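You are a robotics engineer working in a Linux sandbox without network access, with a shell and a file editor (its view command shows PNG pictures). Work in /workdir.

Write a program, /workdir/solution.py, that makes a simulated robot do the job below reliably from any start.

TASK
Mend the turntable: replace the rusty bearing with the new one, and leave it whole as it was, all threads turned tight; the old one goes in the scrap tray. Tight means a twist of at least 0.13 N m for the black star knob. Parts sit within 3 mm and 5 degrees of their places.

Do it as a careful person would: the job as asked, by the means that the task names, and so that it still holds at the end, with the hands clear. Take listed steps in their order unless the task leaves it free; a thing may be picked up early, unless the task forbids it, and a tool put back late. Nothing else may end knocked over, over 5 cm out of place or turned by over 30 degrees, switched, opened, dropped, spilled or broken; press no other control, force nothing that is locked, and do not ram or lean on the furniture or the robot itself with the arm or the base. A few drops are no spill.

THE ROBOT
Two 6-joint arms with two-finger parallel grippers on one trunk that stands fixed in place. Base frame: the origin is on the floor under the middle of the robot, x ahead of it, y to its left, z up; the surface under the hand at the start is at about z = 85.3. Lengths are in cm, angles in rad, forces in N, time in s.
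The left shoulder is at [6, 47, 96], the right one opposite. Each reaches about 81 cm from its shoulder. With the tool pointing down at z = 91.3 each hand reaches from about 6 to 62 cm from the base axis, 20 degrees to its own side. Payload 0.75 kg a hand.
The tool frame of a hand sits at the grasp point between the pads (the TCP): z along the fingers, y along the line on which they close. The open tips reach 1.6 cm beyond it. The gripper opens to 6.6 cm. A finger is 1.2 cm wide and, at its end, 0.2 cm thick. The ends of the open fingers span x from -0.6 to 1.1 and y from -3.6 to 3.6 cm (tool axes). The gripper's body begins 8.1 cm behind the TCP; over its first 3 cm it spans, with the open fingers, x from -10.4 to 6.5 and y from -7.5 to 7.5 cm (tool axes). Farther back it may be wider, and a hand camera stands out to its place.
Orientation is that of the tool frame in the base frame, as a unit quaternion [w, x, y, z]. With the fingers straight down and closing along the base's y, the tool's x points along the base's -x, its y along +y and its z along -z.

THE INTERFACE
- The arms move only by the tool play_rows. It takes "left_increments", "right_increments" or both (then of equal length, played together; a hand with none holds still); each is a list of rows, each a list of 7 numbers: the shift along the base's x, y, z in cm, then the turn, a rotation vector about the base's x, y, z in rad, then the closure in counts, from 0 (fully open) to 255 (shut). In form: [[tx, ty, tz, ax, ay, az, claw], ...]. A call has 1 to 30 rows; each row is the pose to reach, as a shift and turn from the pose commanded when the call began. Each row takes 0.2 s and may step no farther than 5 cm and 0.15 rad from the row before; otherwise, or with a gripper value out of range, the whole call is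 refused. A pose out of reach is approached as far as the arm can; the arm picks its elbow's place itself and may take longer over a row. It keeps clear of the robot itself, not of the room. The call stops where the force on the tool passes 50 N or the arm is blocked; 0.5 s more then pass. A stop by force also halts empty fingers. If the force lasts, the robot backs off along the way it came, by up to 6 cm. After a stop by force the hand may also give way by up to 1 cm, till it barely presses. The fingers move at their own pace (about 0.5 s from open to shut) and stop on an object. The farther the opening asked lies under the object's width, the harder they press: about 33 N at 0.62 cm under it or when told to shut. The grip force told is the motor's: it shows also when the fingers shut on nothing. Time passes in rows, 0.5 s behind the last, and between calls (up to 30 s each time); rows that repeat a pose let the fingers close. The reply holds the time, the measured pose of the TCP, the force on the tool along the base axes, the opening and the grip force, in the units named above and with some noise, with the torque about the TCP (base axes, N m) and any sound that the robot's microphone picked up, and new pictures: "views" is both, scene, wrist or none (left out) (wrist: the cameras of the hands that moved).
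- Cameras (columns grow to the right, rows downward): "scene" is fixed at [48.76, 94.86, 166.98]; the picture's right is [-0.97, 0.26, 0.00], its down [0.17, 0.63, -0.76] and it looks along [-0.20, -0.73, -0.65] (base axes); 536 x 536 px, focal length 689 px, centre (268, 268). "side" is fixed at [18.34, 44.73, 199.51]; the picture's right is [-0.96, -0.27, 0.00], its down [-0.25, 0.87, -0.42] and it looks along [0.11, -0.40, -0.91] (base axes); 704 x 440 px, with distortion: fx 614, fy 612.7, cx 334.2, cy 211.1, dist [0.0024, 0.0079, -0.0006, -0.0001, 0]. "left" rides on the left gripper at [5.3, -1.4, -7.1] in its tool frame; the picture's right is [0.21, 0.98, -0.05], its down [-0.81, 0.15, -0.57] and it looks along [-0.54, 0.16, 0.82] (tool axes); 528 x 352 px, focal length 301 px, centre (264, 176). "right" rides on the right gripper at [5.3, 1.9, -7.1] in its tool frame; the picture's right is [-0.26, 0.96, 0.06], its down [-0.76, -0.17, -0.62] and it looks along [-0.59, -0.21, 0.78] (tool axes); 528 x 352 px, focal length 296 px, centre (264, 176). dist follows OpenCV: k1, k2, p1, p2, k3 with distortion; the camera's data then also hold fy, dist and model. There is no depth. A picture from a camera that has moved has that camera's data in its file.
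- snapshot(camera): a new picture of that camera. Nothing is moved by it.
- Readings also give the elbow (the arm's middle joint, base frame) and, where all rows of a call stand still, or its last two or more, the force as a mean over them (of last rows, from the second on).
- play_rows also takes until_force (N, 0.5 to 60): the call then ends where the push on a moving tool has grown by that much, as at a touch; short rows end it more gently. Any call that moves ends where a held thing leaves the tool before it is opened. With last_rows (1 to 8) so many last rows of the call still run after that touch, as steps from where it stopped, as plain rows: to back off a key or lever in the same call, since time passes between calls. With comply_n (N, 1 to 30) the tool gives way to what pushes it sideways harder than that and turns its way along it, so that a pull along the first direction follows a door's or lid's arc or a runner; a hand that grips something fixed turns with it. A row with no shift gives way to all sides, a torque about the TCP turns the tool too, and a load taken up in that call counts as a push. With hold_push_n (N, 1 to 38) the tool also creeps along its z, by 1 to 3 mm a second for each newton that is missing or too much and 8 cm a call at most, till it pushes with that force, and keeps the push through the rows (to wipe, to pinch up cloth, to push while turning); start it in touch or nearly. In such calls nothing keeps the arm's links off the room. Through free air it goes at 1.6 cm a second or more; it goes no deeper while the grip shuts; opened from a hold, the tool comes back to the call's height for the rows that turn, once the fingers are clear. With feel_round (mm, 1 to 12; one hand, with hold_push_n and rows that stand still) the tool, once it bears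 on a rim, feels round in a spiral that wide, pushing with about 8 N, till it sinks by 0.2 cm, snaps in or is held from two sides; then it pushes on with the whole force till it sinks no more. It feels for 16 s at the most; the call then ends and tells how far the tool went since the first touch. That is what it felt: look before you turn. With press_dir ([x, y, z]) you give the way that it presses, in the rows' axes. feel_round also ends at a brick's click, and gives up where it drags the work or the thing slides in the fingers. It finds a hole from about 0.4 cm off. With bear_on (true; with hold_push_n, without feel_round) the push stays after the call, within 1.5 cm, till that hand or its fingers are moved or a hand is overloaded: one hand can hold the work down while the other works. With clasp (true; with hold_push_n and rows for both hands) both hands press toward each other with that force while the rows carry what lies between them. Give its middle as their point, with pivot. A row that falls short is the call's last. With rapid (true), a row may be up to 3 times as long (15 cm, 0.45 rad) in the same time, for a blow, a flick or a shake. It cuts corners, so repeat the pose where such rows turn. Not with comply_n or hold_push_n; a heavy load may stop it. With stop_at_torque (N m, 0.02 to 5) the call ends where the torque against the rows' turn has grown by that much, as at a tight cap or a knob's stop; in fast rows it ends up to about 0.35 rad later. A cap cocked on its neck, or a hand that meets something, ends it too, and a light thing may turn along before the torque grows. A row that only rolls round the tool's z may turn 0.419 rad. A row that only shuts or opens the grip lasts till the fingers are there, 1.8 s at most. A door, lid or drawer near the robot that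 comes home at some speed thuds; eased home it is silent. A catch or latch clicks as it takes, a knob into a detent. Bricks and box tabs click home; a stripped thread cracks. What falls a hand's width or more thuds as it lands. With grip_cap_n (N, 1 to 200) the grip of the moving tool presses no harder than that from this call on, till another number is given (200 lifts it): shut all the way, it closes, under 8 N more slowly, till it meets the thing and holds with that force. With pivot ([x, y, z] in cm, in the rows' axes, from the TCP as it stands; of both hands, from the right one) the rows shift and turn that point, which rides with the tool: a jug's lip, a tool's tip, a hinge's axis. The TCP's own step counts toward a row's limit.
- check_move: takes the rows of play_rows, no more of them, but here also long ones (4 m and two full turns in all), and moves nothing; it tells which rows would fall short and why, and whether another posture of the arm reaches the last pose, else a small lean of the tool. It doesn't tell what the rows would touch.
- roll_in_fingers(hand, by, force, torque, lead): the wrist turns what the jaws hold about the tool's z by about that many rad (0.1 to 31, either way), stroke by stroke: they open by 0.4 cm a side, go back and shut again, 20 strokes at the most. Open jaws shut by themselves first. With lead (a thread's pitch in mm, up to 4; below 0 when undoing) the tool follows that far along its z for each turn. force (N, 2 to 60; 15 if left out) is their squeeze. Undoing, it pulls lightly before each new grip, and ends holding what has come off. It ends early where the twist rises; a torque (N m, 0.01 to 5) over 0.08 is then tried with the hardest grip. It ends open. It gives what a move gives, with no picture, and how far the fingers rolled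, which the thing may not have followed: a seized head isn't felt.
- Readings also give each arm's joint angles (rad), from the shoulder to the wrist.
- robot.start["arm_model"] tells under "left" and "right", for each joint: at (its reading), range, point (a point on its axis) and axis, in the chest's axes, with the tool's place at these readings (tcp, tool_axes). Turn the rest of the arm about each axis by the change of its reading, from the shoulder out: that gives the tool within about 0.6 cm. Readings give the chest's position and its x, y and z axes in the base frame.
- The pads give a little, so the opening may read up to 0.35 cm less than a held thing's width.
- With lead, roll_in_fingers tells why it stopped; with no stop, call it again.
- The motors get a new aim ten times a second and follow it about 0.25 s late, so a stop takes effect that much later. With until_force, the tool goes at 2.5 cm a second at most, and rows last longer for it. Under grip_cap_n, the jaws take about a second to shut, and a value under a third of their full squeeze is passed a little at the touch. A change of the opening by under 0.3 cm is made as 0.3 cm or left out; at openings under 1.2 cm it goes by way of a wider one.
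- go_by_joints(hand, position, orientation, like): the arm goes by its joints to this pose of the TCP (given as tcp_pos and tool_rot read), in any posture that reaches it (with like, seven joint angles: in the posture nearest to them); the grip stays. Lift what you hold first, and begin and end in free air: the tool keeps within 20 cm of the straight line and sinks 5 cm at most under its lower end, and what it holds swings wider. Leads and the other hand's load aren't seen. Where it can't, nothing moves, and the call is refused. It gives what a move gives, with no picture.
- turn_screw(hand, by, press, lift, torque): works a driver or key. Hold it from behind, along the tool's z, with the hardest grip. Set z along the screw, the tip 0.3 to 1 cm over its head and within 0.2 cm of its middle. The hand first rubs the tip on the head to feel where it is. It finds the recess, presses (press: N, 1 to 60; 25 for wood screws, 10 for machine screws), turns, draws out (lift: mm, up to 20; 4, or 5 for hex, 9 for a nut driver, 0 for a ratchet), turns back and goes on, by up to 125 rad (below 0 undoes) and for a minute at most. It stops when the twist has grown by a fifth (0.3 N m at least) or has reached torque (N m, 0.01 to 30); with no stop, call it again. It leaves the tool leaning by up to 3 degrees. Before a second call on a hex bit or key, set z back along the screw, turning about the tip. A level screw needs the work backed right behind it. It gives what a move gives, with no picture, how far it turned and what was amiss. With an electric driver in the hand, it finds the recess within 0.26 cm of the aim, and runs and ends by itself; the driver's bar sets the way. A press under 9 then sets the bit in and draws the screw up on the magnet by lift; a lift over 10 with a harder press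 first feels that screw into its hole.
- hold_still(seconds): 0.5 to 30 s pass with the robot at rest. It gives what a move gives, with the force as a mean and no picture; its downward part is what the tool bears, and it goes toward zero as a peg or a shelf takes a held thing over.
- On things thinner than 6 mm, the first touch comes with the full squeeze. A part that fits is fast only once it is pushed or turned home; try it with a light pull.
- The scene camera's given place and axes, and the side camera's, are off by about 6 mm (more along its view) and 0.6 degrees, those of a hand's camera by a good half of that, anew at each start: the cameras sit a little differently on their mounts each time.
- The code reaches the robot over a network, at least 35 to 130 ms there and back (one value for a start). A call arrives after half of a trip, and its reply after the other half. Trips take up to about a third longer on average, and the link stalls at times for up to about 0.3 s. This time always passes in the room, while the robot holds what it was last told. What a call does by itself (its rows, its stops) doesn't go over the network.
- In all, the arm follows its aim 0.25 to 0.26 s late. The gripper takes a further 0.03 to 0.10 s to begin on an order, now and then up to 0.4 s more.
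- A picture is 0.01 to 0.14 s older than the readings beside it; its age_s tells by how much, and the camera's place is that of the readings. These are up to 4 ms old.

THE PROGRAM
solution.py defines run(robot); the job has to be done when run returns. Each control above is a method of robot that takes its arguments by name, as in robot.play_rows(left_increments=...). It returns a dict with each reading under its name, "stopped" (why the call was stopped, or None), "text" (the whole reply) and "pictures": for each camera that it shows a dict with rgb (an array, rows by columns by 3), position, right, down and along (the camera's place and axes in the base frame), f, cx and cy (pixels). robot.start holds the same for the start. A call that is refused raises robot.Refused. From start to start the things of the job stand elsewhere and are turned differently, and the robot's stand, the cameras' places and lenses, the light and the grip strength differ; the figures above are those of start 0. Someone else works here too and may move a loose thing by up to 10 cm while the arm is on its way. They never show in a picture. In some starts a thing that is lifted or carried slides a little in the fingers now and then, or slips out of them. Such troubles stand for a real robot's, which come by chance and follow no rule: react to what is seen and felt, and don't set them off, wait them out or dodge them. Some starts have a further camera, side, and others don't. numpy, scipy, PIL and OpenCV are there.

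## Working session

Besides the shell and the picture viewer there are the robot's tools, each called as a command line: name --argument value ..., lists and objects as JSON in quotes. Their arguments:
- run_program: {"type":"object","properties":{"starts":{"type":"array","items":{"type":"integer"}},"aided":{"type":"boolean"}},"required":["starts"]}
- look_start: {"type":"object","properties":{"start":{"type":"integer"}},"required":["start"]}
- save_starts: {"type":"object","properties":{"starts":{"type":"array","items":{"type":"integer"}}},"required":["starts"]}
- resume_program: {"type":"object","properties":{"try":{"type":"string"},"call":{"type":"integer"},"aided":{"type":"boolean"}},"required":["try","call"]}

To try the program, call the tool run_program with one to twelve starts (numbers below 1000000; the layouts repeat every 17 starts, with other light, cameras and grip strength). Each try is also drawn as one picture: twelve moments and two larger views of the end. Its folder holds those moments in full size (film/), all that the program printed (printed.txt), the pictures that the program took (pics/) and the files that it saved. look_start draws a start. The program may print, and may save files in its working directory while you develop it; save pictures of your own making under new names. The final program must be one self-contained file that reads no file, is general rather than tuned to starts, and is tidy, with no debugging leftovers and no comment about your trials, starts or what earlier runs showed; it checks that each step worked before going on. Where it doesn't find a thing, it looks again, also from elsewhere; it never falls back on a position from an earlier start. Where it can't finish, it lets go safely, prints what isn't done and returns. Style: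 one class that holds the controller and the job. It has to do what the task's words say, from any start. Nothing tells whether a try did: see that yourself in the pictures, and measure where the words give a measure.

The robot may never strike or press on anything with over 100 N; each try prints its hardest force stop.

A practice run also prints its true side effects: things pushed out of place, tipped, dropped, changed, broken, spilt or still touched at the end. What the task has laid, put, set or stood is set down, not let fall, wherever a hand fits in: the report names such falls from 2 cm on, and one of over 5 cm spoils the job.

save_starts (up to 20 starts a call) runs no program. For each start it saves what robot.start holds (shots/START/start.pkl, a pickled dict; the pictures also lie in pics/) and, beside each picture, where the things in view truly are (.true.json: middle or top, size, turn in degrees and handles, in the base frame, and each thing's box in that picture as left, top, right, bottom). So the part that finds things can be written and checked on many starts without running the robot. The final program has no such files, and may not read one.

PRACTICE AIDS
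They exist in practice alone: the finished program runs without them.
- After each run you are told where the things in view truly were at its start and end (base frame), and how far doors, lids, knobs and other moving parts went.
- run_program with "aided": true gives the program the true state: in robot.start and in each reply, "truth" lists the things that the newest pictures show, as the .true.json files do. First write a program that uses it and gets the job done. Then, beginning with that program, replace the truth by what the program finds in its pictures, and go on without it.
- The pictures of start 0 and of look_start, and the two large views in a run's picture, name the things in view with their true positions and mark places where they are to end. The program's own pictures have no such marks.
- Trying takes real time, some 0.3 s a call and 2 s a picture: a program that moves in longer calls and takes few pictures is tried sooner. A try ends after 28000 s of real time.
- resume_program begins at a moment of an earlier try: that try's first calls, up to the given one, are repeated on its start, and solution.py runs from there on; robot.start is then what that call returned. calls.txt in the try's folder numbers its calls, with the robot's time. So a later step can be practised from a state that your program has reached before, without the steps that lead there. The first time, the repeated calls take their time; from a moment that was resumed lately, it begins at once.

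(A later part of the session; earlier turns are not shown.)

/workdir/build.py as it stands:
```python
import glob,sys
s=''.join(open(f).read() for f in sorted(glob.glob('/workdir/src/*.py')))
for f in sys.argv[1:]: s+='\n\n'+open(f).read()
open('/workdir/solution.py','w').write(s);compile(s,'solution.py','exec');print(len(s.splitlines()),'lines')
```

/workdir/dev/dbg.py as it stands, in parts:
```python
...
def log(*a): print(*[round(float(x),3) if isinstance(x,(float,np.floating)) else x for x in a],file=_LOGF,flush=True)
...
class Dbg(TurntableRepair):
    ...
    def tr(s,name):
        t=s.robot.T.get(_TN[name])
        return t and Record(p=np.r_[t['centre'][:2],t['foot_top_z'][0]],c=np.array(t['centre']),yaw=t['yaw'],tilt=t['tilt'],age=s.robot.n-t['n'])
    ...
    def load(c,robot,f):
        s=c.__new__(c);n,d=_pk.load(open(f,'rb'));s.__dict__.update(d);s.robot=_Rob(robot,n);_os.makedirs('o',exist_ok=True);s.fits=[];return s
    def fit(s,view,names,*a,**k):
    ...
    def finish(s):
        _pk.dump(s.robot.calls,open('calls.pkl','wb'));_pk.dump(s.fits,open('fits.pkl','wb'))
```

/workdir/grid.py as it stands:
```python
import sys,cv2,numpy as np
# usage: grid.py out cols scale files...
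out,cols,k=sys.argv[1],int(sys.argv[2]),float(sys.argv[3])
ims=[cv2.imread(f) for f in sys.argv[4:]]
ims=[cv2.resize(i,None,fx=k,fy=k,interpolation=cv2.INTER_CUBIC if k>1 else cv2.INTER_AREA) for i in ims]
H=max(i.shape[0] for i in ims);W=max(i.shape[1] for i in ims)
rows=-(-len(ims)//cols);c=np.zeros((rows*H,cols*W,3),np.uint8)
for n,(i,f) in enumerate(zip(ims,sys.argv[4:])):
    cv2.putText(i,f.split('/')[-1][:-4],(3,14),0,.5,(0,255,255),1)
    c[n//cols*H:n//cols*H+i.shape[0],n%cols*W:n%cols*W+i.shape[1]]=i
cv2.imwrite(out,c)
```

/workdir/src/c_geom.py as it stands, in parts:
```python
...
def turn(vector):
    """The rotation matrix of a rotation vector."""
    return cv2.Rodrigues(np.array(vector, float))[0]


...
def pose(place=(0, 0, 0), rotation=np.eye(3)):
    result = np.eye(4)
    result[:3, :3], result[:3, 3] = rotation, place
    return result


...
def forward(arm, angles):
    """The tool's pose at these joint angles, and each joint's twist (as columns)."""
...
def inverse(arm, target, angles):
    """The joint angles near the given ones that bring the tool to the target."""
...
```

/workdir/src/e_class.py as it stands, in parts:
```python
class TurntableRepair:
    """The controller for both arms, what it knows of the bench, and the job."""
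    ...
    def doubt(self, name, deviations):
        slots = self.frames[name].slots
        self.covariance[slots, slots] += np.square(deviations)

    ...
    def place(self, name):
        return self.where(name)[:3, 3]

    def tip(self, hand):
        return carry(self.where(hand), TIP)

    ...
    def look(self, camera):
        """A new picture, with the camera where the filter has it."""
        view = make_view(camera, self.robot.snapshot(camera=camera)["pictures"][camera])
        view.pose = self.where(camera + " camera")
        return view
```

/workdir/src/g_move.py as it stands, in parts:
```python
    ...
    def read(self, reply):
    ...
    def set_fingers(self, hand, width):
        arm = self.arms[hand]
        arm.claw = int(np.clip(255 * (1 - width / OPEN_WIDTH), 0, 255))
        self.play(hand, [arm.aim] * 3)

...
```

```bash
cd /workdir && ls runs runs/006_start7 | head -60; sed -n 1,70p runs/006_start7/dbg.txt | cut -c1-330
```

```text
runs:
002_start1
003_start0
004_start13
004_start2
004_start4
004_start5
004_start7
005_start0
005_start5
006_start7

runs/006_start7:
calls.pkl
calls.txt
ck_100.pkl
ck_106.pkl
ck_111.pkl
ck_119.pkl
ck_12.pkl
ck_125.pkl
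ck_130.pkl
ck_138.pkl
ck_148.pkl
ck_18.pkl
ck_29.pkl
ck_35.pkl
ck_41.pkl
ck_46.pkl
ck_53.pkl
ck_61.pkl
ck_67.pkl
ck_72.pkl
ck_78.pkl
ck_83.pkl
ck_91.pkl
dbg.txt
film
film.png
fits.pkl
o
pics
printed.txt
solution.py
 fit 1 @0 scene stack 0.95 [45.7  13.74 95.74] d [-0.4   0.74 -0.36] tilt 0.0 T [45.4 13.5 95.8] 0 age 0
 fit 2 @0 side stack 0.965 [45.26 13.42 95.75] d [-0.44 -0.31  0.01] tilt 0.0 T [45.4 13.5 95.8] 0 age 0
 fit 3 @0 left left 0.971 [ 28.83  20.61 112.69] d [0. 0. 0.] tilt 179.2
 fit 4 @0 right right 1.0 [ 28.44  -4.95 112.5 ] d [-0. -0.  0.] tilt 179.0
 fit 5 @2 left left 1.0 [ 32.58  24.11 111.44] d [-0.  0. -0.] tilt 179.5
 fit 6 @2 left stack 0.909 [45.33 13.46 95.97] d [0.07 0.03 0.21] tilt 0.0 T [45.4 13.5 95.8] 0 age 0
[45.33 13.46 85.25] [45.4 13.5 85. ] 0.992 [ 0.06 -0.03 -0.04 -0.44 -0.74 -0.04]
 fit 7 @4 right right 1.0 [ 33.3   -5.07 106.81] d [ 0.  0. -0.] tilt 163.1
 fit 8 @4 right stack 0.858 [45.28 13.52 96.04] d [-0.05  0.06  0.08] tilt 0.0 T [45.4 13.5 95.8] 0 age 0
[45.28 13.52 85.33] [45.4 13.5 85. ] 0.992 [-0.65 -0.17 -0.2   0.75 -1.22  0.88]
 fit 9 @6 right right 0.951 [36.37 -0.77 99.83] d [-0.01  0.   -0.  ] tilt 139.6
 fit 10 @6 right stack 0.881 [45.43 13.5  95.92] d [ 0.15 -0.01 -0.12] tilt 0.0 T [45.4 13.5 95.8] 0 age 0
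[45.43 13.5  85.2 ] [45.4 13.5 85. ] 0.993 [ 0.55 -0.14 -0.06 -0.35 -1.43  4.3 ]
 fit 11 @8 left left 0.99 [ 43.61  24.33 105.76] d [-0.01  0.   -0.  ] tilt 179.6
 fit 12 @8 left stack 0.902 [45.5  13.5  95.88] d [ 0.08 -0.01 -0.04] tilt 0.0 T [45.4 13.5 95.8] 0 age 0
[45.5  13.5  85.14] [45.4 13.5 85. ] 0.994 [ 0.38  0.08 -0.03 -0.53 -0.78  1.21]
 fit 13 @10 left left 0.99 [36.19 21.5  98.81] d [-0.  0. -0.] tilt 151.2
 fit 14 @10 left stack 0.83 [45.6  13.46 95.8 ] d [ 0.1  -0.05 -0.08] tilt 0.0 T [45.4 13.5 95.8] 0 age 0
[45.6  13.46 85.05] [45.4 13.5 85. ] 0.995 [ 0.38  0.15  0.02 -0.52 -1.09  1.51]
 fit 15 @12 left left 1.0 [ 40.42  17.93 106.65] d [-0. -0. -0.] tilt 174.1
 fit 16 @12 left stack 0.882 [45.65 13.43 95.79] d [ 0.05 -0.03 -0.  ] tilt 0.0 T [45.4 13.5 95.8] 0 age 0
[45.65 13.43 85.03] [45.4 13.5 85. ] 0.996 [ 0.4   0.29 -0.09 -0.52 -1.03  1.55]
 fit 17 @12 left knob 0.612 [45.65 13.43 97.2 ] d [-0.    0.01 -0.19] tilt 0.0 T [45.4 13.5 97.4] 0 age 0
== CK 12 cal t 16.9
yaw 27.319 27.0
settle 0 [0.   0.03 0.1 ]
 fit 18 @15 left knob 0.542 [45.66 13.43 97.2 ] d [ 0.01 -0.01  0.  ] tilt 0.0 T [45.4 13.5 97.4] 0 age 0
 fit 19 @16 right stack 0.888 [45.65 13.43 95.79] d [-0.01  0.    0.01] tilt 0.0 T [45.4 13.5 95.8] 0 age 0
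 fit 20 @16 right knob 0.608 [45.66 13.43 97.19] d [ 0.01 -0.   -0.02] tilt 0.0 T [45.4 13.5 97.4] 0 age 0
grip 3.34 32.7 [-0.01  0.    0.08] namespace(p=array([45.4, 13.5, 97.4]), c=array([45.4, 13.5, 98.8]), yaw=147.0, tilt=0, age=0)
turned 109.735 3.34 -0.13 [0.02 0.   0.13] namespace(p=array([45.4, 13.5, 97.5]), c=array([45.4, 13.5, 98.8]), yaw=-104.0, tilt=0, age=0) namespace(p=array([45.4, 13.5, 85. ]), c=array([45.4, 13.5, 91.7]), yaw=-95.0, tilt=0, age=0)
== CK 18 stroke t 28.6
yaw 17.053 16.0
settle 6 [-0.04  0.02  0.01]
 fit 21 @27 left knob 0.608 [45.66 13.42 97.16] d [ 0.   -0.01 -0.09] tilt 0.0 T [45.4 13.5 97.5] 0 age 0
grip 3.36 33.5 [0.01 0.2  0.24] namespace(p=array([45.4, 13.5, 97.5]), c=array([45.4, 13.5, 98.8]), yaw=-103.0, tilt=0, age=0)
turned 120.0 3.36 -0.13 [0.   0.23 0.32] namespace(p=array([45.4, 13.5, 97.5]), c=array([45.4, 13.5, 98.9]), yaw=17.0, tilt=0, age=0) namespace(p=array([45.4, 13.5, 85. ]), c=array([45.4, 13.5, 91.7]), yaw=-95.0, tilt=0, age=0)
== CK 29 stroke t 49.8
yaw 17.053 18.0
settle 1 [-0.02  0.04 -0.01]
 fit 22 @33 left knob 0.688 [45.67 13.42 97.16] d [ 0.   -0.01 -0.06] tilt 0.0 T [45.4 13.5 97.5] 0 age 0
grip 3.36 33.0 [-0.03  0.12  0.05] namespace(p=array([45.4, 13.5, 97.5]), c=array([45.4, 13.5, 98.9]), yaw=17.0, tilt=0, age=0)
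turned 120.0 3.36 -0.1 [0.23 0.32 0.15] namespace(p=array([45.4, 13.5, 97.5]), c=array([45.4, 13.5, 98.9]), yaw=138.0, tilt=0, age=0) namespace(p=array([45.4, 13.5, 85. ]), c=array([45.4, 13.5, 91.7]), yaw=-95.0, tilt=0, age=0)
== CK 35 stroke t 65.9
yaw 17.053 18.0
settle 0 [ 0.04  0.01 -0.02]
 fit 23 @38 left knob 0.635 [45.67 13.42 97.19] d [ 0.   -0.   -0.03] tilt 0.0 T [45.4 13.5 97.5] 0 age 0
 fit 24 @39 right stack 0.853 [45.69 13.43 95.79] d [ 0.02  0.   -0.01] tilt 0.0 T [45.4 13.5 95.8] 0 age 0
 fit 25 @39 right knob 0.387 [45.7  13.42 97.2 ] d [0.   0.   0.02] tilt 0.0 T [45.4 13.5 97.5] 0 age 0
grip 3.36 33.2 [-0.02  0.03  0.02] namespace(p=array([45.4, 13.5, 97.5]), c=array([45.4, 13.5, 98.9]), yaw=138.0, tilt=0, age=0)
turned 120.0 3.36 -0.09 [0.34 0.4  0.13] namespace(p=array([45.4, 13.5, 97.6]), c=array([45.4, 13.5, 98.9]), yaw=-102.0, tilt=0, age=0) namespace(p=array([45.4, 13.5, 85. ]), c=array([45.4, 13.5, 91.7]), yaw=-95.0, tilt=0, age=0)
== CK 41 stroke t 81.2
yaw 17.053 18.0
settle 0 [0.   0.03 0.  ]
 fit 26 @44 left knob 0.67 [45.7  13.42 97.26] d [ 0. -0. -0.] tilt 0.0 T [45.4 13.5 97.6] 0 age 0
grip 3.34 32.9 [-0.06  0.04  0.  ] namespace(p=array([45.4, 13.5, 97.6]), c=array([45.4, 13.5, 98.9]), yaw=-103.0, tilt=0, age=0)
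turned 120.0 3.34 -0.14 [0.32 0.42 0.12] namespace(p=array([45.4, 13.5, 97.6]), c=array([45.4, 13.5, 99. ]), yaw=16.0, tilt=0, age=0) namespace(p=array([45.4, 13.5, 85. ]), c=array([45.4, 13.5, 91.7]), yaw=-95.0, tilt=0, age=0)
== CK 46 stroke t 96.3
yaw 17.053 16.0
settle 2 [-0.    0.   -0.12]
 fit 27 @51 left knob 0.639 [45.7  13.42 97.29] d [ 0.   -0.   -0.03] tilt 0.0 T [45.4 13.5 97.6] 0 age 0
grip 3.34 33.0 [-0.05  0.06 -0.1 ] namespace(p=array([45.5, 13.5, 97.6]), c=array([45.5, 13.5, 99. ]), yaw=17.0, tilt=0, age=0)
turned 120.0 3.34 -0.1 [0.33 0.48 0.01] namespace(p=array([45.5, 13.5, 97.7]), c=array([45.5, 13.5, 99. ]), yaw=137.0, tilt=0, age=0) namespace(p=array([45.5, 13.5, 85. ]), c=array([45.5, 13.5, 91.7]), yaw=-95.0, tilt=0, age=0)
== CK 53 stroke t 113.4
yaw 17.053 17.0
settle 2 [-0.02  0.03 -0.02]
 fit 28 @58 left knob 0.667 [45.71 13.42 97.32] d [ 0.   -0.   -0.03] tilt 0.0 T [45.5 13.5 97.7] 0 age 0
 fit 29 @59 right stack 0.886 [45.7  13.44 95.79] d [-0.01  0.    0.  ] tilt 0.0 T [45.5 13.5 95.8] 0 age 0
 fit 30 @59 right knob 0.69 [45.7  13.42 97.44] d [-0.   -0.    0.11] tilt 0.0 T [45.5 13.5 97.7] 0 age 0
grip 3.34 32.8 [-0.1   0.05  0.1 ] namespace(p=array([45.5, 13.5, 97.7]), c=array([45.5, 13.5, 99. ]), yaw=137.0, tilt=0, age=0)
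```

```bash
cd /workdir && cat > dev/a4.py <<'E'
import sys,pickle,glob
exec(''.join(open(f).read() for f in sorted(glob.glob('/workdir/src/*.py'))))
np.set_printoptions(precision=2,suppress=True,linewidth=220)
C=pickle.load(open('runs/006_start7/calls.pkl','rb'))
st=pickle.load(open('shots/7/start.pkl','rb'))
s=TurntableRepair(Record(start=st));arm=s.arms['left']
cmd=forward(arm,arm.aim)[0];cmd[:3,:3]=turn([0,np.pi,0])
for n,name,k,o in C[:75]:
    if name!='play_rows' or 'left_increments' not in k: continue
    r=np.array(k['left_increments'][-1]);cmd=pose(cmd[:3,3]+r[:3],turn(r[3:6])@cmd[:3,:3])
    s.read(o);q=inverse(arm,cmd,arm.angles)
    print(n,len(k['left_increments']),int(r[6]),o['clock'],'q',arm.angles,'lag mrad',np.round((q-arm.angles)*1e3,1),'cmd',cmd[:3,3],'F',o['left_wrist_force'],o['left_moment'])
E
python3 dev/a4.py
```

```text
1 9 0 3.1 q [ 0.71 -0.01  1.4  -0.01  1.76  0.  ] lag mrad [ -4.5 -25.3   0.6  -0.1  -2.7  -3.5] cmd [ 32.41  24.46 112.31] F [7.0, -5.7, 4.3] [0.12, 0.23, 0.02]
7 9 0 11.6 q [ 0.54  0.28  1.21  0.01  1.67 -0.86] lag mrad [  2.   -1.1 -23.   -2.2   3.8  -0.1] cmd [ 43.52  24.14 106.5 ] F [-7.8, 5.2, -3.0] [0.09, 0.23, 0.03]
9 11 0 14.7 q [ 0.69 -0.14  2.06  0.01  0.73 -0.03] lag mrad [  6.1 -21.3  -1.6 -10.7  -4.   12.3] cmd [36.08 21.68 99.66] F [5.7, -5.5, -0.1] [0.09, 0.25, 0.0]
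11 6 0 16.9 q [ 0.7   0.25  1.22  0.01  1.58 -0.03] lag mrad [  4.8  -2.4 -15.6  -3.    4.4   6.4] cmd [ 40.26  18.05 107.32] F [-6.7, 5.1, -4.6] [-0.16, -0.14, 0.0]
13 12 0 20.3 q [ 0.62  0.48  1.    0.21  1.54 -1.02] lag mrad [ -1.7  -3.6 -21.3   3.8   7.4   1.7] cmd [ 45.61  13.73 104.25] F [-10.7, 7.1, -4.0] [-0.07, -0.26, 0.09]
14 3 0 21.5 q [ 0.61  0.48  1.09  0.22  1.46 -1.04] lag mrad [  0.  -23.5  -0.2   0.9  -5.2   4.9] cmd [ 45.51  13.87 101.89] F [6.7, -5.4, 3.3] [0.21, 0.14, -0.05]
17 3 255 23.3 q [ 0.61  0.48  1.09  0.23  1.46 -1.04] lag mrad [  1.  -23.9   0.3  -2.4  -4.9   5.1] cmd [ 45.51  13.87 101.89] F [6.3, -4.8, 2.1] [0.05, 0.32, -0.03]
18 23 255 28.6 q [ 0.78  0.48  1.08 -0.21  1.47  1.06] lag mrad [  2.1   1.5 -18.1  -2.7   4.6  18. ] cmd [ 45.65  13.62 101.15] F [-8.9, 9.4, 1.0] [0.17, 0.22, -0.13]
19 3 38 30.8 q [ 0.78  0.48  1.08 -0.21  1.46  1.06] lag mrad [  1.5   1.4 -18.5  -4.9   7.7  19.2] cmd [ 45.65  13.62 101.15] F [4.4, -3.6, 3.1] [0.22, 0.09, 0.07]
20 25 38 36.4 q [ 0.61  0.51  1.04  0.24  1.5  -1.22] lag mrad [ -4.3  -7.3 -18.4   4.9   8.1  -1.7] cmd [ 45.78  13.71 101.28] F [-9.1, 6.2, -4.5] [-0.03, -0.27, 0.06]
21 2 38 37.4 q [ 0.6   0.51  1.02  0.24  1.53 -1.22] lag mrad [ -2.  -30.9  -3.    1.4  -3.6  -4.3] cmd [ 45.67  13.92 102.61] F [-3.1, 2.0, -3.6] [-0.06, -0.24, 0.08]
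22 2 38 38.4 q [ 0.6   0.51  1.03  0.24  1.52 -1.23] lag mrad [  0.7 -34.6   9.6  -2.7 -12.    5.3] cmd [ 45.57  13.92 102.36] F [8.5, -5.6, 3.0] [0.17, 0.2, -0.06]
23 2 38 39.4 q [ 0.6   0.51  1.03  0.24  1.52 -1.22] lag mrad [  3.1 -38.1  16.2  -4.6 -16.5   8.7] cmd [ 45.47  13.92 102.14] F [8.2, -5.4, 3.5] [0.09, 0.26, -0.09]
24 2 38 40.4 q [ 0.6   0.51  1.05  0.24  1.5  -1.22] lag mrad [  5.3 -41.8   4.5  -7.2  -4.    6.2] cmd [ 45.37  13.89 102.11] F [13.5, -8.2, 2.8] [0.11, 0.22, -0.09]
25 2 38 41.4 q [ 0.61  0.51  1.05  0.24  1.51 -1.22] lag mrad [  5.2 -45.3  -4.7  -2.4  -4.4   2.3] cmd [ 45.28  13.87 102.65] F [1.6, -1.9, -4.6] [-0.19, -0.15, 0.04]
26 2 38 42.4 q [ 0.61  0.51  1.04  0.24  1.52 -1.22] lag mrad [  4.6 -46.   -2.9  -1.8  -9.1   3. ] cmd [ 45.36  13.72 103.13] F [1.6, -2.2, -4.4] [-0.08, -0.21, 0.04]
28 3 255 44.2 q [ 0.61  0.51  1.04  0.24  1.52 -1.22] lag mrad [  4.9 -41.7  -4.3  -2.4  -6.4  -1.4] cmd [ 45.36  13.72 103.13] F [3.3, -1.7, -0.6] [-0.09, -0.12, 0.04]
29 25 255 49.8 q [ 0.78  0.5   1.05 -0.21  1.5   1.07] lag mrad [  8.6  -5.7 -23.8  -4.2   9.8  -5.5] cmd [ 45.37  13.42 101.86] F [-11.7, 12.6, -0.2] [-0.66, -0.43, -0.13]
30 3 38 52.1 q [ 0.78  0.5   1.05 -0.21  1.5   1.08] lag mrad [  9.   -7.7 -20.5  -7.6   7.7  -8.5] cmd [ 45.37  13.42 101.86] F [5.2, -3.3, 2.7] [0.18, 0.11, 0.02]
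31 25 38 57.7 q [ 0.61  0.5   1.05  0.24  1.5  -1.21] lag mrad [ -2.6  -8.6 -12.5   3.3   1.1  -3.8] cmd [ 45.51  13.52 101.94] F [-9.3, 6.2, -3.7] [-0.06, -0.21, 0.1]
32 2 38 58.7 q [ 0.61  0.51  1.04  0.25  1.51 -1.23] lag mrad [ -1.4  -8.5 -13.1   1.4  -0.1   3.3] cmd [ 45.71  13.61 101.43] F [-9.4, 6.8, -3.1] [-0.09, -0.26, 0.08]
34 3 255 60.3 q [ 0.61  0.51  1.04  0.25  1.51 -1.23] lag mrad [ -1.1  -8.8 -12.9  -0.4  -1.7   7.6] cmd [ 45.71  13.61 101.43] F [-8.0, 4.9, 0.0] [-0.02, -0.35, 0.01]
35 25 255 65.9 q [ 0.78  0.49  1.07 -0.21  1.48  1.07] lag mrad [  5.7  -6.4 -13.3   4.3  -0.9   6.5] cmd [ 45.56  13.42 101.27] F [-9.5, 11.0, -0.5] [-0.08, -0.37, -0.1]
36 3 38 68.1 q [ 0.78  0.49  1.07 -0.21  1.48  1.07] lag mrad [  5.6  -6.2 -13.6   1.9   0.4   6.4] cmd [ 45.56  13.42 101.27] F [4.0, -4.3, 3.7] [0.23, 0.11, 0.06]
37 25 38 73.8 q [ 0.61  0.51  1.04  0.25  1.51 -1.22] lag mrad [ -1.5  -9.8 -12.    2.1   0.8  -1.1] cmd [ 45.7   13.52 101.4 ] F [-9.5, 6.3, -3.1] [-0.08, -0.19, 0.08]
40 3 255 75.6 q [ 0.61  0.52  1.03  0.25  1.52 -1.22] lag mrad [ -1.7 -12.9  -6.3   0.8  -6.9   0.3] cmd [ 45.7   13.52 101.4 ] F [-11.3, 7.0, 0.1] [-0.16, -0.38, 0.08]
41 25 255 81.2 q [ 0.78  0.49  1.08 -0.21  1.46  1.05] lag mrad [  9.   -2.3 -20.9   2.6   9.2  16.5] cmd [ 45.56  13.38 101.23] F [-7.5, 8.3, 0.4] [0.27, -0.49, -0.09]
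42 3 38 83.5 q [ 0.78  0.49  1.08 -0.21  1.46  1.05] lag mrad [  9.   -1.9 -21.6  -0.   10.3  16.5] cmd [ 45.56  13.38 101.23] F [1.5, -1.6, 1.1] [0.17, 0.02, 0.04]
43 25 38 89.1 q [ 0.61  0.51  1.04  0.25  1.5  -1.22] lag mrad [ -2.4  -5.5 -18.2   3.9   5.7  -2.3] cmd [ 45.73  13.49 101.4 ] F [-8.4, 5.8, -3.4] [-0.09, -0.22, 0.07]
45 3 255 90.7 q [ 0.61  0.51  1.04  0.25  1.51 -1.22] lag mrad [ -2.2  -7.4 -15.1   2.2   0.7  -0.8] cmd [ 45.73  13.49 101.4 ] F [-9.7, 6.3, -0.6] [-0.18, -0.5, 0.12]
46 25 255 96.3 q [ 0.78  0.49  1.08 -0.22  1.46  1.04] lag mrad [  7.3  -0.5 -24.9   7.3  10.7  23.1] cmd [ 45.61  13.34 101.27] F [-9.6, 9.3, 0.1] [0.5, -0.43, -0.14]
47 3 38 98.5 q [ 0.78  0.48  1.08 -0.21  1.46  1.04] lag mrad [  7.4   0.6 -26.6   4.2  12.7  24.7] cmd [ 45.61  13.34 101.27] F [2.0, -1.8, 0.7] [0.14, 0.06, 0.06]
48 25 38 104.2 q [ 0.61  0.52  1.02  0.25  1.52 -1.22] lag mrad [ -2.2 -11.8  -6.7   1.9  -1.3   0.9] cmd [ 45.76  13.46 101.45] F [-9.6, 6.1, -3.6] [-0.05, -0.28, 0.07]
49 2 38 105.2 q [ 0.61  0.52  1.03  0.25  1.51 -1.22] lag mrad [ -0.3 -34.4  -3.2  -2.8  -3.2   2.7] cmd [ 45.6   13.59 102.24] F [11.7, -8.9, 3.2] [0.05, 0.22, -0.07]
50 2 38 106.2 q [ 0.61  0.52  1.03  0.25  1.51 -1.22] lag mrad [  1.4 -36.6  -4.1  -6.7  -3.2   2.5] cmd [ 45.55  13.62 102.45] F [12.0, -8.5, 1.0] [-0.07, 0.06, 0.01]
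52 3 255 107.8 q [ 0.61  0.52  1.03  0.25  1.51 -1.22] lag mrad [ -0.5 -36.2  -3.9  -2.2  -5.5   1.7] cmd [ 45.55  13.62 102.45] F [7.2, -5.9, -0.4] [-0.14, -0.14, 0.04]
53 25 255 113.4 q [ 0.77  0.5   1.06 -0.21  1.48  1.06] lag mrad [ 10.3  -2.1 -34.6  -1.4  18.9  -0.8] cmd [ 45.66  13.36 101.62] F [-7.3, 8.1, 0.7] [-0.36, -0.05, -0.1]
54 3 38 115.6 q [ 0.77  0.5   1.06 -0.21  1.49  1.06] lag mrad [ 11.   -2.5 -34.1  -5.2  18.5   0.1] cmd [ 45.66  13.36 101.62] F [2.1, -2.5, 1.7] [0.21, 0.07, 0.02]
55 25 38 121.3 q [ 0.61  0.51  1.02  0.24  1.51 -1.22] lag mrad [ -3.3 -11.6  -6.6   6.   -1.3  -2.8] cmd [ 45.81  13.48 101.78] F [-10.6, 6.3, -4.2] [-0.09, -0.24, 0.04]
56 2 38 122.3 q [ 0.61  0.52  1.02  0.25  1.51 -1.22] lag mrad [ -2.  -13.4   6.9  -0.3  -6.6  -2.3] cmd [ 45.65  13.51 101.31] F [-1.7, 0.6, 1.4] [-0.04, -0.17, 0.1]
57 2 38 123.3 q [ 0.61  0.52  1.03  0.25  1.51 -1.22] lag mrad [  0.8 -33.3   8.9  -3.8 -10.7  -0.1] cmd [ 45.47  13.63 102.01] F [7.9, -5.3, 2.8] [0.01, 0.11, -0.02]
60 3 255 125.1 q [ 0.61  0.52  1.03  0.25  1.51 -1.22] lag mrad [  0.4 -31.8   6.3  -4.1  -8.8   2.3] cmd [ 45.47  13.63 102.01] F [7.1, -5.7, 3.7] [-0.01, -0.01, 0.0]
61 25 255 130.7 q [ 0.77  0.49  1.07 -0.22  1.46  1.04] lag mrad [  8.9   3.1 -22.8   6.7  11.4  27. ] cmd [ 45.65  13.33 101.05] F [-7.3, 8.8, 0.3] [0.46, -0.18, -0.12]
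62 3 38 133.0 q [ 0.77  0.49  1.07 -0.21  1.46  1.04] lag mrad [  9.2   2.5 -21.9   3.   10.5  28.7] cmd [ 45.65  13.33 101.05] F [1.6, -2.9, 1.3] [0.15, 0.13, 0.08]
63 25 38 138.6 q [ 0.61  0.51  1.04  0.24  1.5  -1.22] lag mrad [ -2.9  -7.8 -15.2   2.2   3.1  -0.2] cmd [ 45.8   13.46 101.33] F [-9.9, 7.4, -3.6] [-0.09, -0.22, 0.08]
64 2 38 139.6 q [ 0.61  0.51  1.03  0.24  1.51 -1.22] lag mrad [ -4.5  -5.2 -18.1   5.6   4.1   1.6] cmd [ 45.83  13.44 101.51] F [-10.3, 6.8, -3.3] [-0.05, -0.22, 0.02]
66 3 255 141.2 q [ 0.61  0.52  1.02  0.24  1.52 -1.23] lag mrad [ -4.9  -8.9 -11.8   5.1  -3.1   9.2] cmd [ 45.83  13.44 101.51] F [-11.5, 7.7, -0.3] [-0.3, -0.59, 0.16]
67 25 255 146.8 q [ 0.77  0.49  1.07 -0.22  1.46  1.03] lag mrad [  8.9   0.9 -26.8   6.9  12.5  35.2] cmd [ 45.72  13.29 101.34] F [-6.4, 9.3, -0.4] [0.63, -0.07, -0.12]
68 3 38 149.0 q [ 0.77  0.49  1.07 -0.21  1.47  1.04] lag mrad [  8.7  -1.1 -23.3   4.3   8.9  33.3] cmd [ 45.72  13.29 101.34] F [1.7, -1.9, 1.6] [0.16, 0.1, 0.02]
69 25 38 154.7 q [ 0.61  0.52  1.03  0.25  1.51 -1.22] lag mrad [ -2.3  -4.2 -20.3   3.9   4.1  -1.7] cmd [ 45.88  13.42 101.53] F [-9.4, 6.2, -3.9] [-0.08, -0.24, 0.06]
71 3 255 156.8 q [ 0.61  0.52  1.02  0.25  1.52 -1.22] lag mrad [ -2.2  -7.9 -14.3   1.1  -3.5   3.6] cmd [ 45.88  13.42 101.53] F [-0.4, -0.4, -1.5] [0.2, -0.01, 0.02]
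72 25 255 162.4 q [ 0.78  0.49  1.07 -0.22  1.47  1.06] lag mrad [  8.   -1.1 -26.4   4.5   8.4   8.2] cmd [ 45.78  13.28 101.44] F [-3.0, 5.1, 1.7] [0.1, -0.03, -0.05]
73 3 38 164.2 q [ 0.77  0.49  1.07 -0.22  1.47  1.06] lag mrad [  8.2  -1.6 -25.8   5.9   8.9   7.3] cmd [ 45.78  13.28 101.44] F [3.9, -3.7, 2.9] [0.13, 0.18, 0.04]
74 25 38 169.8 q [ 0.61  0.52  1.02  0.25  1.51 -1.22] lag mrad [ -3.4  -6.3 -17.3   4.    5.   -1.1] cmd [ 45.95  13.41 101.65] F [-10.3, 6.3, -3.7] [-0.05, -0.23, 0.06]
```

```bash
cd /workdir && cat > dev/x2.py <<'E'
def run(robot):
    s=Dbg.load(robot,'/workdir/runs/006_start7/ck_46.pkl')
    try: job(s)
    except Exception: print(_tb.format_exc())
    s.finish()
def job(s):
    h='left';R=s.known[:-1]
    def chk(tag):
        keep=s.state.copy(),s.covariance.copy()
        t0=s.tip(h);s.doubt(h,[.3,.3,.3,.01,.01,.01]);v=s.look(h);s.fit(v,R);log(tag,'model tip-axis',t0-s.place('knob'),'seen',s.tip(h)-s.place('knob'),np.degrees(s.state[s.frames[h].slots[3:]]),s.tr('knob'),s.tr('base').p,s.arms[h].angles*1000)
        s.fit(v,[h])
        s.state,s.covariance=keep
    chk('held');s.fit(s.look('right'),R)
    s.read(s.robot.hold_still(seconds=2));chk('held2')
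    s.set_fingers(h,5.6);chk('open');s.fit(s.look('right'),R)
    s.read(s.robot.hold_still(seconds=2));chk('open2')
E
python3 build.py dev/dbg.py dev/x2.py
```

```text
722 lines
```

resume_program --try "006_start7" --call 46 --aided true

```text
start 7: the program ran to its end; ended at 105 s after 9 calls; force stops 0; side effects: the hand isn't clear of tt knob; picture: runs/007_start7/film.png
truly, at the start (base frame, cm): turntable base middle [45.4, 13.5, 91.7], turned -95.0 degrees; new bearing middle [42.1, 36.7, 85.8], turned 1.0 degrees; aluminium turntable disc middle [45.4, 13.5, 92.3], turned -95.0 degrees; centring cone middle [45.4, 13.5, 94.7], turned -95.0 degrees; brass collar middle [45.4, 13.5, 96.5], turned -95.0 degrees; black star knob middle [45.4, 13.5, 98.8], turned 147.0 degrees; scrap top [40.0, -7.4, 85.4], turned -90.0 degrees; scrap tray middle [40.0, -7.4, 86.3], turned -90.0 degrees; second bench drawer middle [38.3, -10.6, 71.1], slid to 5.07 (shut 0.0, open 36.0)
truly, at the end (base frame, cm): turntable base middle [45.4, 13.5, 91.7], turned -95.0 degrees; new bearing middle [42.1, 36.7, 85.8], turned 1.0 degrees; aluminium turntable disc middle [45.4, 13.5, 92.3], turned -95.0 degrees; centring cone middle [45.4, 13.5, 94.7], turned -95.0 degrees; brass collar middle [45.4, 13.5, 96.5], turned -95.0 degrees; black star knob middle [45.4, 13.5, 99.0], turned 17.0 degrees; rusty bearing middle [45.4, 13.5, 88.8], turned -95.0 degrees; scrap top [40.0, -7.4, 85.4], turned -90.0 degrees; scrap tray middle [40.0, -7.4, 86.3], turned -90.0 degrees; pen cap middle [73.3, 20.7, 89.3], turned 83.0 degrees; second bench drawer middle [38.3, -10.6, 71.1], slid to 5.07 (shut 0.0, open 36.0); fineliner pen middle [78.3, 20.5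, 89.1], turned 83.0 degrees; part-used welding rod middle [79.7, 31.0, 85.2], turned -172.0 degrees; pine drawing board middle [83.2, 5.2, 86.6], turned -95.0 degrees; aluminium clipboard middle [83.7, 5.2, 89.0], turned -95.0 degrees; stapled sketch pad middle [84.2, 4.3, 88.5], turned -95.0 degrees
truly, parts that move: second bench drawer slides from 0 (shut) to 360 (open) mm: 50.7 at the start, 50.7 to 50.7 on the way, 50.7 at the end; first bench drawer slides from 0 (shut) to 360 (open) mm: 0 at the start, 0 to 0 on the way, 0 at the end
```

```bash
cd /workdir && d=$(ls -d runs/* | tail -1) && cat $d/dbg.txt | cut -c1-330 && python3 grid.py v/a.png 2 0.75 $d/o/002.jpg $d/o/003.jpg $d/o/007.jpg $d/o/008.jpg
```

```text
 fit 27 @47 left stack 0.865 [45.71 13.42 95.8 ] d [ 0.01 -0.01  0.01] tilt 0.0 T [45.4 13.5 95.8] 0 age 0
held model tip-axis [0.31 0.43 1.71] seen [0.28 0.09 1.53] [ 0.37 -0.01 -0.1 ] namespace(p=array([45.4, 13.5, 97.6]), c=array([45.4, 13.5, 99. ]), yaw=16.0, tilt=0, age=0) [45.4 13.5 85. ] [ 776.29  486.02 1080.45 -215.69 1461.13 1044.85]
 fit 28 @47 left left 0.75 [ 45.9   13.48 100.37] d [ 0. -0.  0.] tilt 165.0
 fit 29 @48 right stack 0.89 [45.7  13.44 95.79] d [0. 0. 0.] tilt 0.0 T [45.4 13.5 95.8] 0 age 0
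 fit 30 @50 left stack 0.888 [45.71 13.43 95.8 ] d [ 0.01 -0.01  0.01] tilt 0.0 T [45.4 13.5 95.8] 0 age 0
held2 model tip-axis [0.28 0.43 1.71] seen [0.28 0.09 1.53] [ 0.37 -0.01 -0.1 ] namespace(p=array([45.4, 13.5, 97.6]), c=array([45.4, 13.5, 99. ]), yaw=17.0, tilt=0, age=0) [45.4 13.5 85. ] [ 776.54  485.21 1081.7  -215.27 1460.87 1048.18]
 fit 31 @50 left left 0.731 [ 45.9   13.49 100.38] d [ 0. -0.  0.] tilt 165.0
 fit 32 @52 left stack 0.875 [45.71 13.43 95.8 ] d [ 0.01 -0.01  0.01] tilt 0.0 T [45.4 13.5 95.8] 0 age 0
open model tip-axis [0.27 0.36 1.68] seen [0.28 0.02 1.51] [ 0.31  0.03 -0.09] namespace(p=array([45.4, 13.5, 97.6]), c=array([45.4, 13.5, 99. ]), yaw=17.0, tilt=0, age=0) [45.4 13.5 85. ] [ 776.64  483.68 1085.17 -213.12 1455.42 1048.8 ]
 fit 33 @52 left left 1.0 [ 45.9   13.42 100.36] d [-0.  0. -0.] tilt 165.1
 fit 34 @53 right stack 0.901 [45.7  13.44 95.79] d [ 0. -0.  0.] tilt 0.0 T [45.4 13.5 95.8] 0 age 0
 fit 35 @55 left stack 0.891 [45.71 13.43 95.8 ] d [ 0.01 -0.01  0.01] tilt 0.0 T [45.4 13.5 95.8] 0 age 0
open2 model tip-axis [0.27 0.36 1.68] seen [0.27 0.02 1.51] [ 0.32  0.03 -0.09] namespace(p=array([45.4, 13.5, 97.6]), c=array([45.4, 13.5, 99. ]), yaw=17.0, tilt=0, age=0) [45.4 13.5 85. ] [ 776.64  483.68 1085.17 -213.12 1455.42 1048.8 ]
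 fit 36 @55 left left 0.99 [ 45.9   13.42 100.36] d [-0.  0. -0.] tilt 165.1[ WARN:0@0.007] global loadsave.cpp:275 findDecoder imread_('runs/007_start7/o/002.jpg'): can't open/read file: check file path/integrity
[ WARN:0@0.008] global loadsave.cpp:275 findDecoder imread_('runs/007_start7/o/003.jpg'): can't open/read file: check file path/integrity
[ WARN:0@0.008] global loadsave.cpp:275 findDecoder imread_('runs/007_start7/o/007.jpg'): can't open/read file: check file path/integrity
[ WARN:0@0.008] global loadsave.cpp:275 findDecoder imread_('runs/007_start7/o/008.jpg'): can't open/read file: check file path/integrity
Traceback (most recent call last):
  File "/workdir/grid.py", line 5, in <module>
    ims=[cv2.resize(i,None,fx=k,fy=k,interpolation=cv2.INTER_CUBIC if k>1 else cv2.INTER_AREA) for i in ims]
         ~~~~~~~~~~^^^^^^^^^^^^^^^^^^^^^^^^^^^^^^^^^^^^^^^^^^^^^^^^^^^^^^^^^^^^^^^^^^^^^^^^^^^
cv2.error: OpenCV(4.12.0) /io/opencv/modules/imgproc/src/resize.cpp:4208: error: (-215:Assertion failed) !ssize.empty() in function 'resize'
```

View /workdir/v/a.png

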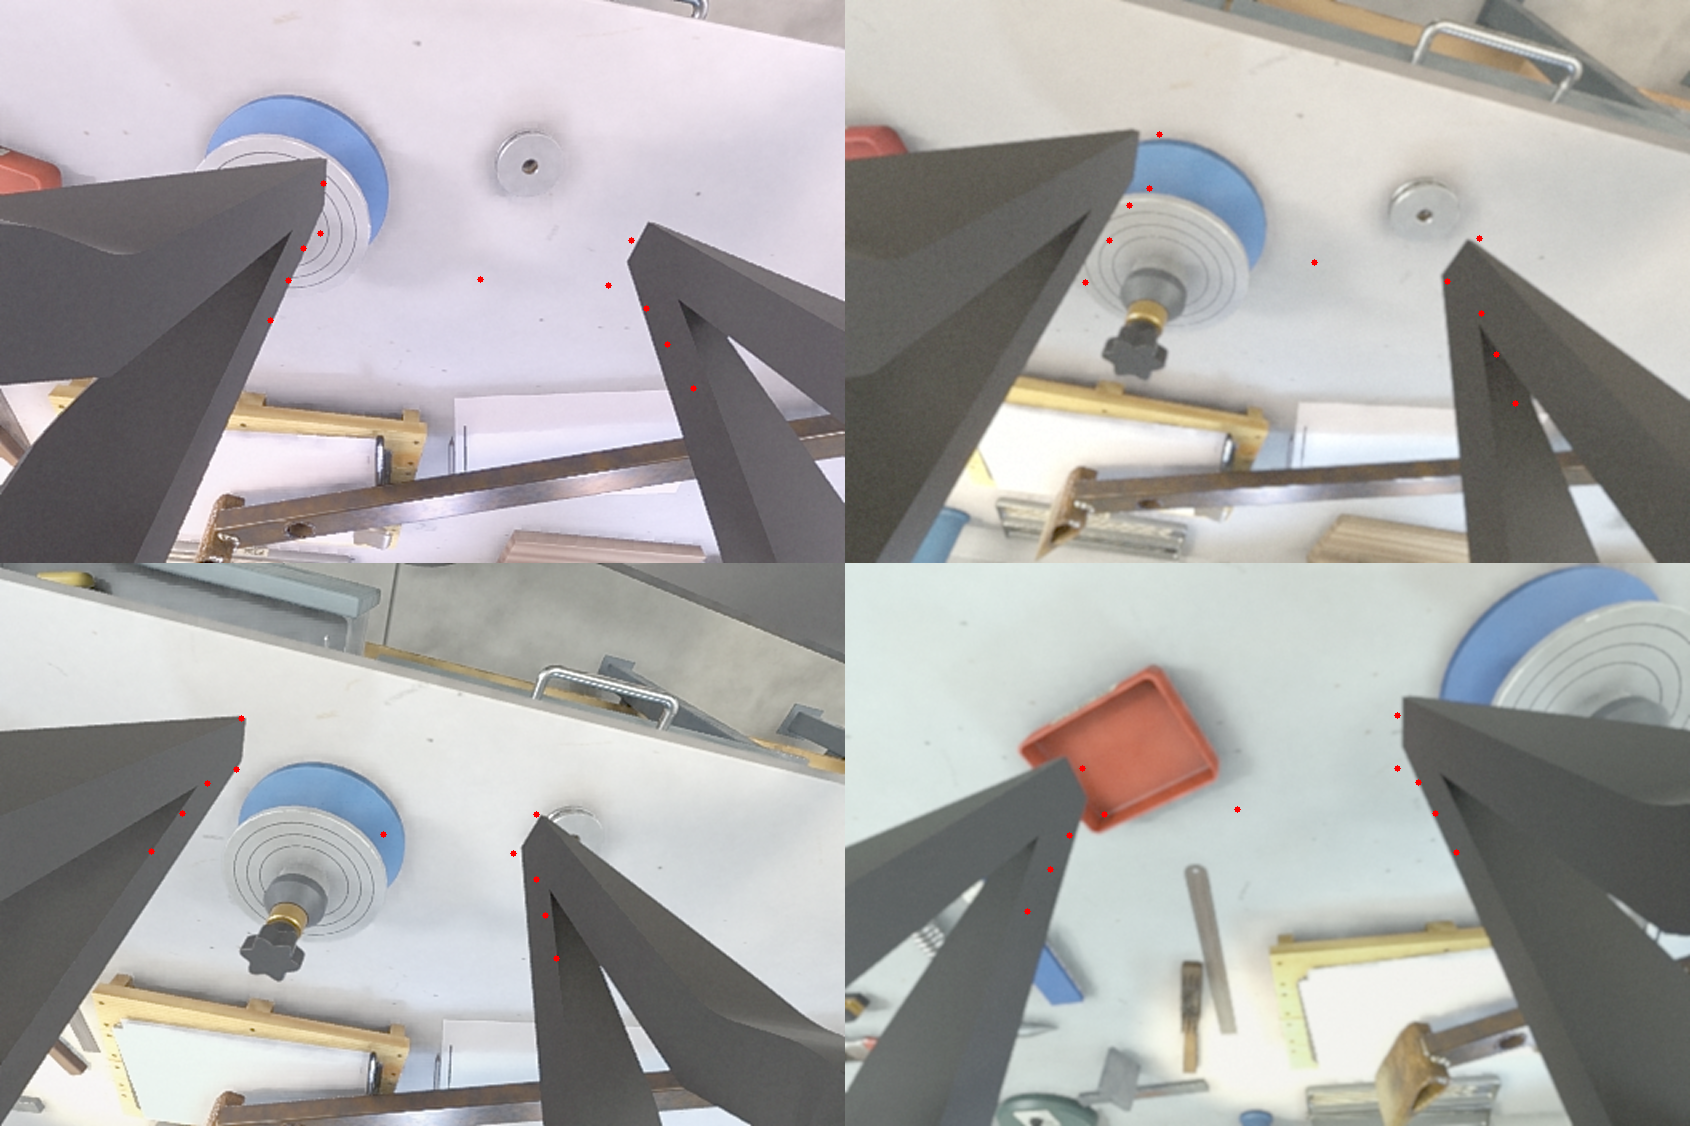

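```bash
cd /workdir && d=runs/007_start7 && python3 grid.py v/a.png 2 0.75 $d/o/028.jpg $d/o/029.jpg $d/o/033.jpg $d/o/034.jpg
```

```text
(no output)
```

View /workdir/v/a.png

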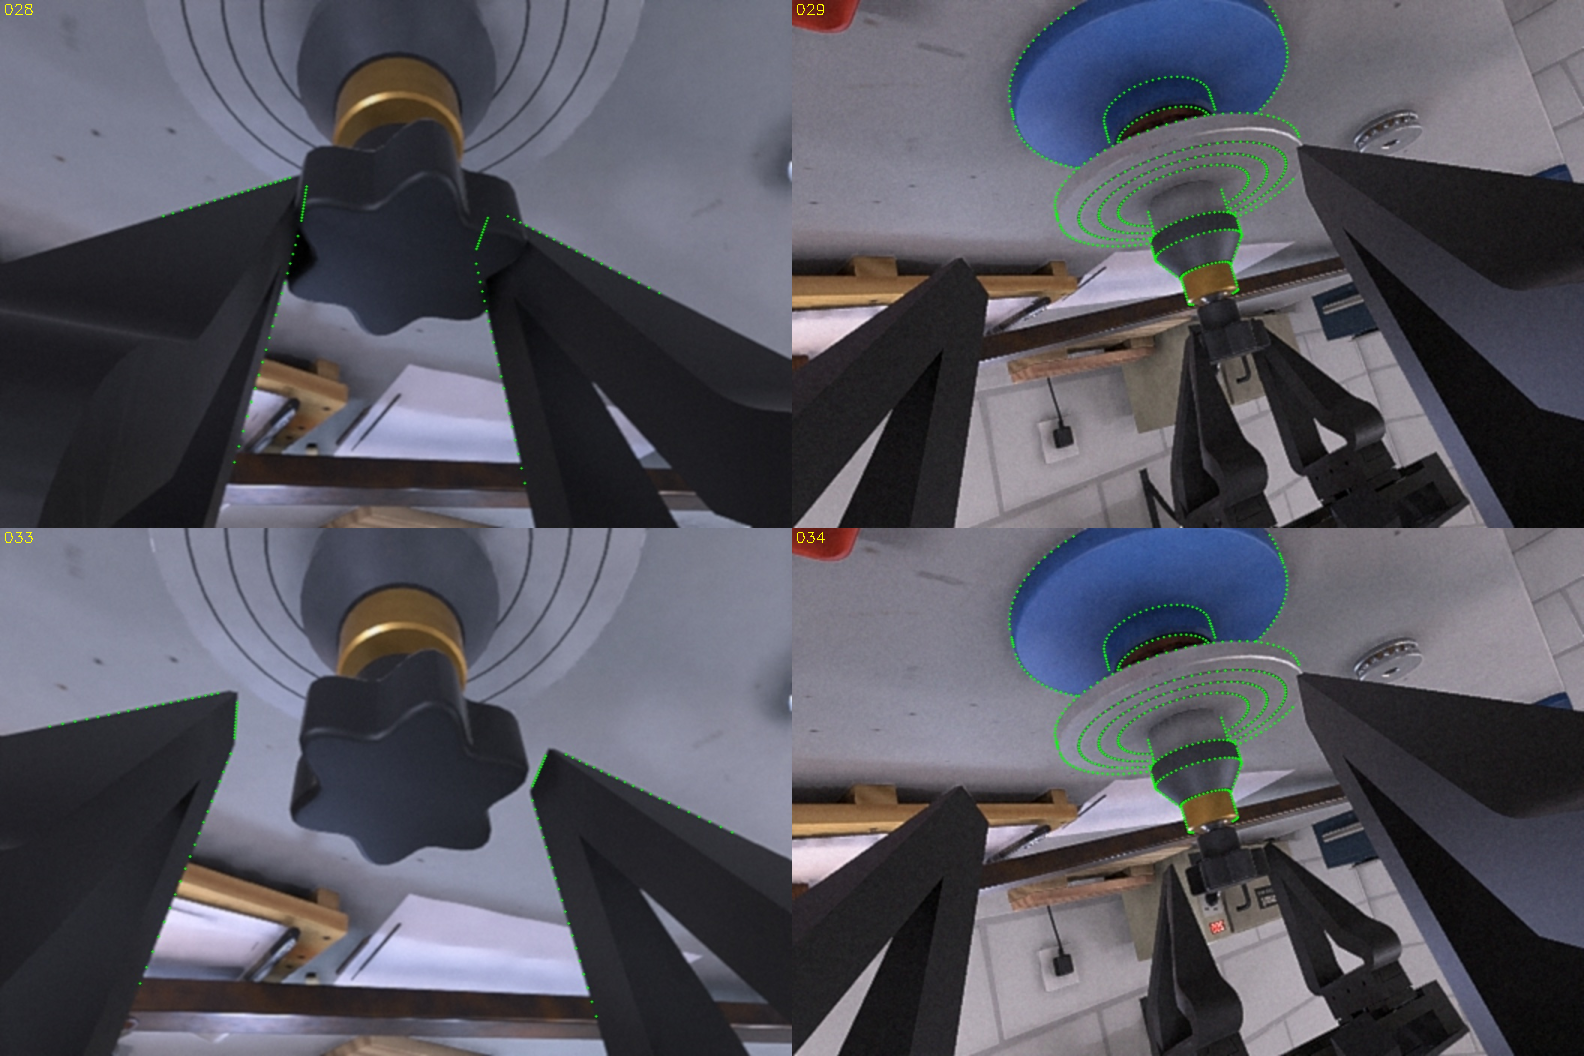

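```bash
cd /workdir && cat > dev/lib.py <<'E'
import sys,pickle,glob,os,copy,time
exec(''.join(open(f).read() for f in sorted(glob.glob('/workdir/src/*.py'))))
np.set_printoptions(precision=2,suppress=True,linewidth=220)
def ck(f):
    s=TurntableRepair.__new__(TurntableRepair);s.__dict__.update(pickle.load(open(f,'rb'))[1]);return s
def fits(d,which=3):
    out={}
    for f in pickle.load(open(d+'/fits.pkl','rb')):
        s=TurntableRepair.__new__(TurntableRepair);s.__dict__.update(pickle.loads(f[which]));s.random=np.random.default_rng(0)
        v=Record(**f[5],grain={});v.tones=cv2.GaussianBlur(16*np.sqrt(v.rgb.astype(np.float32)+8),(0,0),.7)
        out[f[0]]=(s,v,f[1],f[2])
    return out
E
cat > dev/a5.py <<'E'
exec(open('/workdir/dev/lib.py').read())
C={c[0]:c for c in pickle.load(open('runs/006_start7/calls.pkl','rb'))}
for k in (12,18,29,35,46,72,100):
    s=ck('runs/006_start7/ck_%d.pkl'%k);o=[]
    for n in (17,18,28,29,45,46):
        s.read(C[n][3]);o.append((s.tip('left')-s.place('base')))
    print(k,*o,np.degrees(s.state[s.arms['left'].errors]),s.state[s.frames['left camera'].slots[:3]])
E
python3 dev/a5.py
```

```text
12 [ 0.01  0.01 13.86] [ 0.03 -0.   13.91] [-0.    0.01 14.03] [-0.04  0.03 14.07] [-0.04 -0.28 13.71] [ 0.3   0.08 13.77] [ 0.39  0.28 -0.09 -0.51 -1.02  1.55] [ 0.03 -0.34  0.13]
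18 [-0.02  0.01 13.83] [ 0.    0.   13.88] [-0.03  0.01 14.  ] [-0.06  0.04 14.04] [-0.07 -0.28 13.68] [ 0.28  0.08 13.74] [ 0.4   0.34 -0.12 -0.52 -0.98  1.61] [ 0.03 -0.34  0.13]
29 [ 0.02  0.19 13.88] [ 0.06  0.19 13.97] [ 0.01  0.19 14.05] [-0.    0.22 14.13] [-0.03 -0.09 13.73] [ 0.34  0.27 13.83] [ 0.29  0.26 -0.12 -0.75 -0.78  1.58] [ 0.03 -0.34  0.13]
35 [ 0.04  0.27 13.94] [ 0.09  0.28 14.04] [ 0.03  0.28 14.11] [ 0.02  0.31 14.21] [-0.01 -0.01 13.79] [ 0.36  0.35 13.9 ] [ 0.24  0.19 -0.14 -0.83 -0.69  1.56] [ 0.03 -0.34  0.13]
46 [-0.02  0.31 13.99] [ 0.04  0.33 14.09] [-0.03  0.32 14.16] [-0.02  0.36 14.26] [-0.07  0.03 13.84] [ 0.32  0.4  13.95] [ 0.21  0.13 -0.14 -0.85 -0.53  1.55] [ 0.03 -0.34  0.13]
72 [-0.09  0.37 14.12] [-0.02  0.39 14.22] [-0.1   0.37 14.29] [-0.08  0.42 14.39] [-0.14  0.08 13.96] [ 0.26  0.47 14.08] [ 0.21 -0.   -0.17 -0.87 -0.28  1.57] [ 0.03 -0.34  0.13]
100 [-0.25  0.41 14.19] [-0.16  0.47 14.27] [-0.26  0.42 14.36] [-0.23  0.5  14.44] [-0.3   0.13 14.04] [ 0.12  0.54 14.14] [ 0.18 -0.1  -0.16 -0.78  0.1   1.66] [ 0.03 -0.35  0.13]
```

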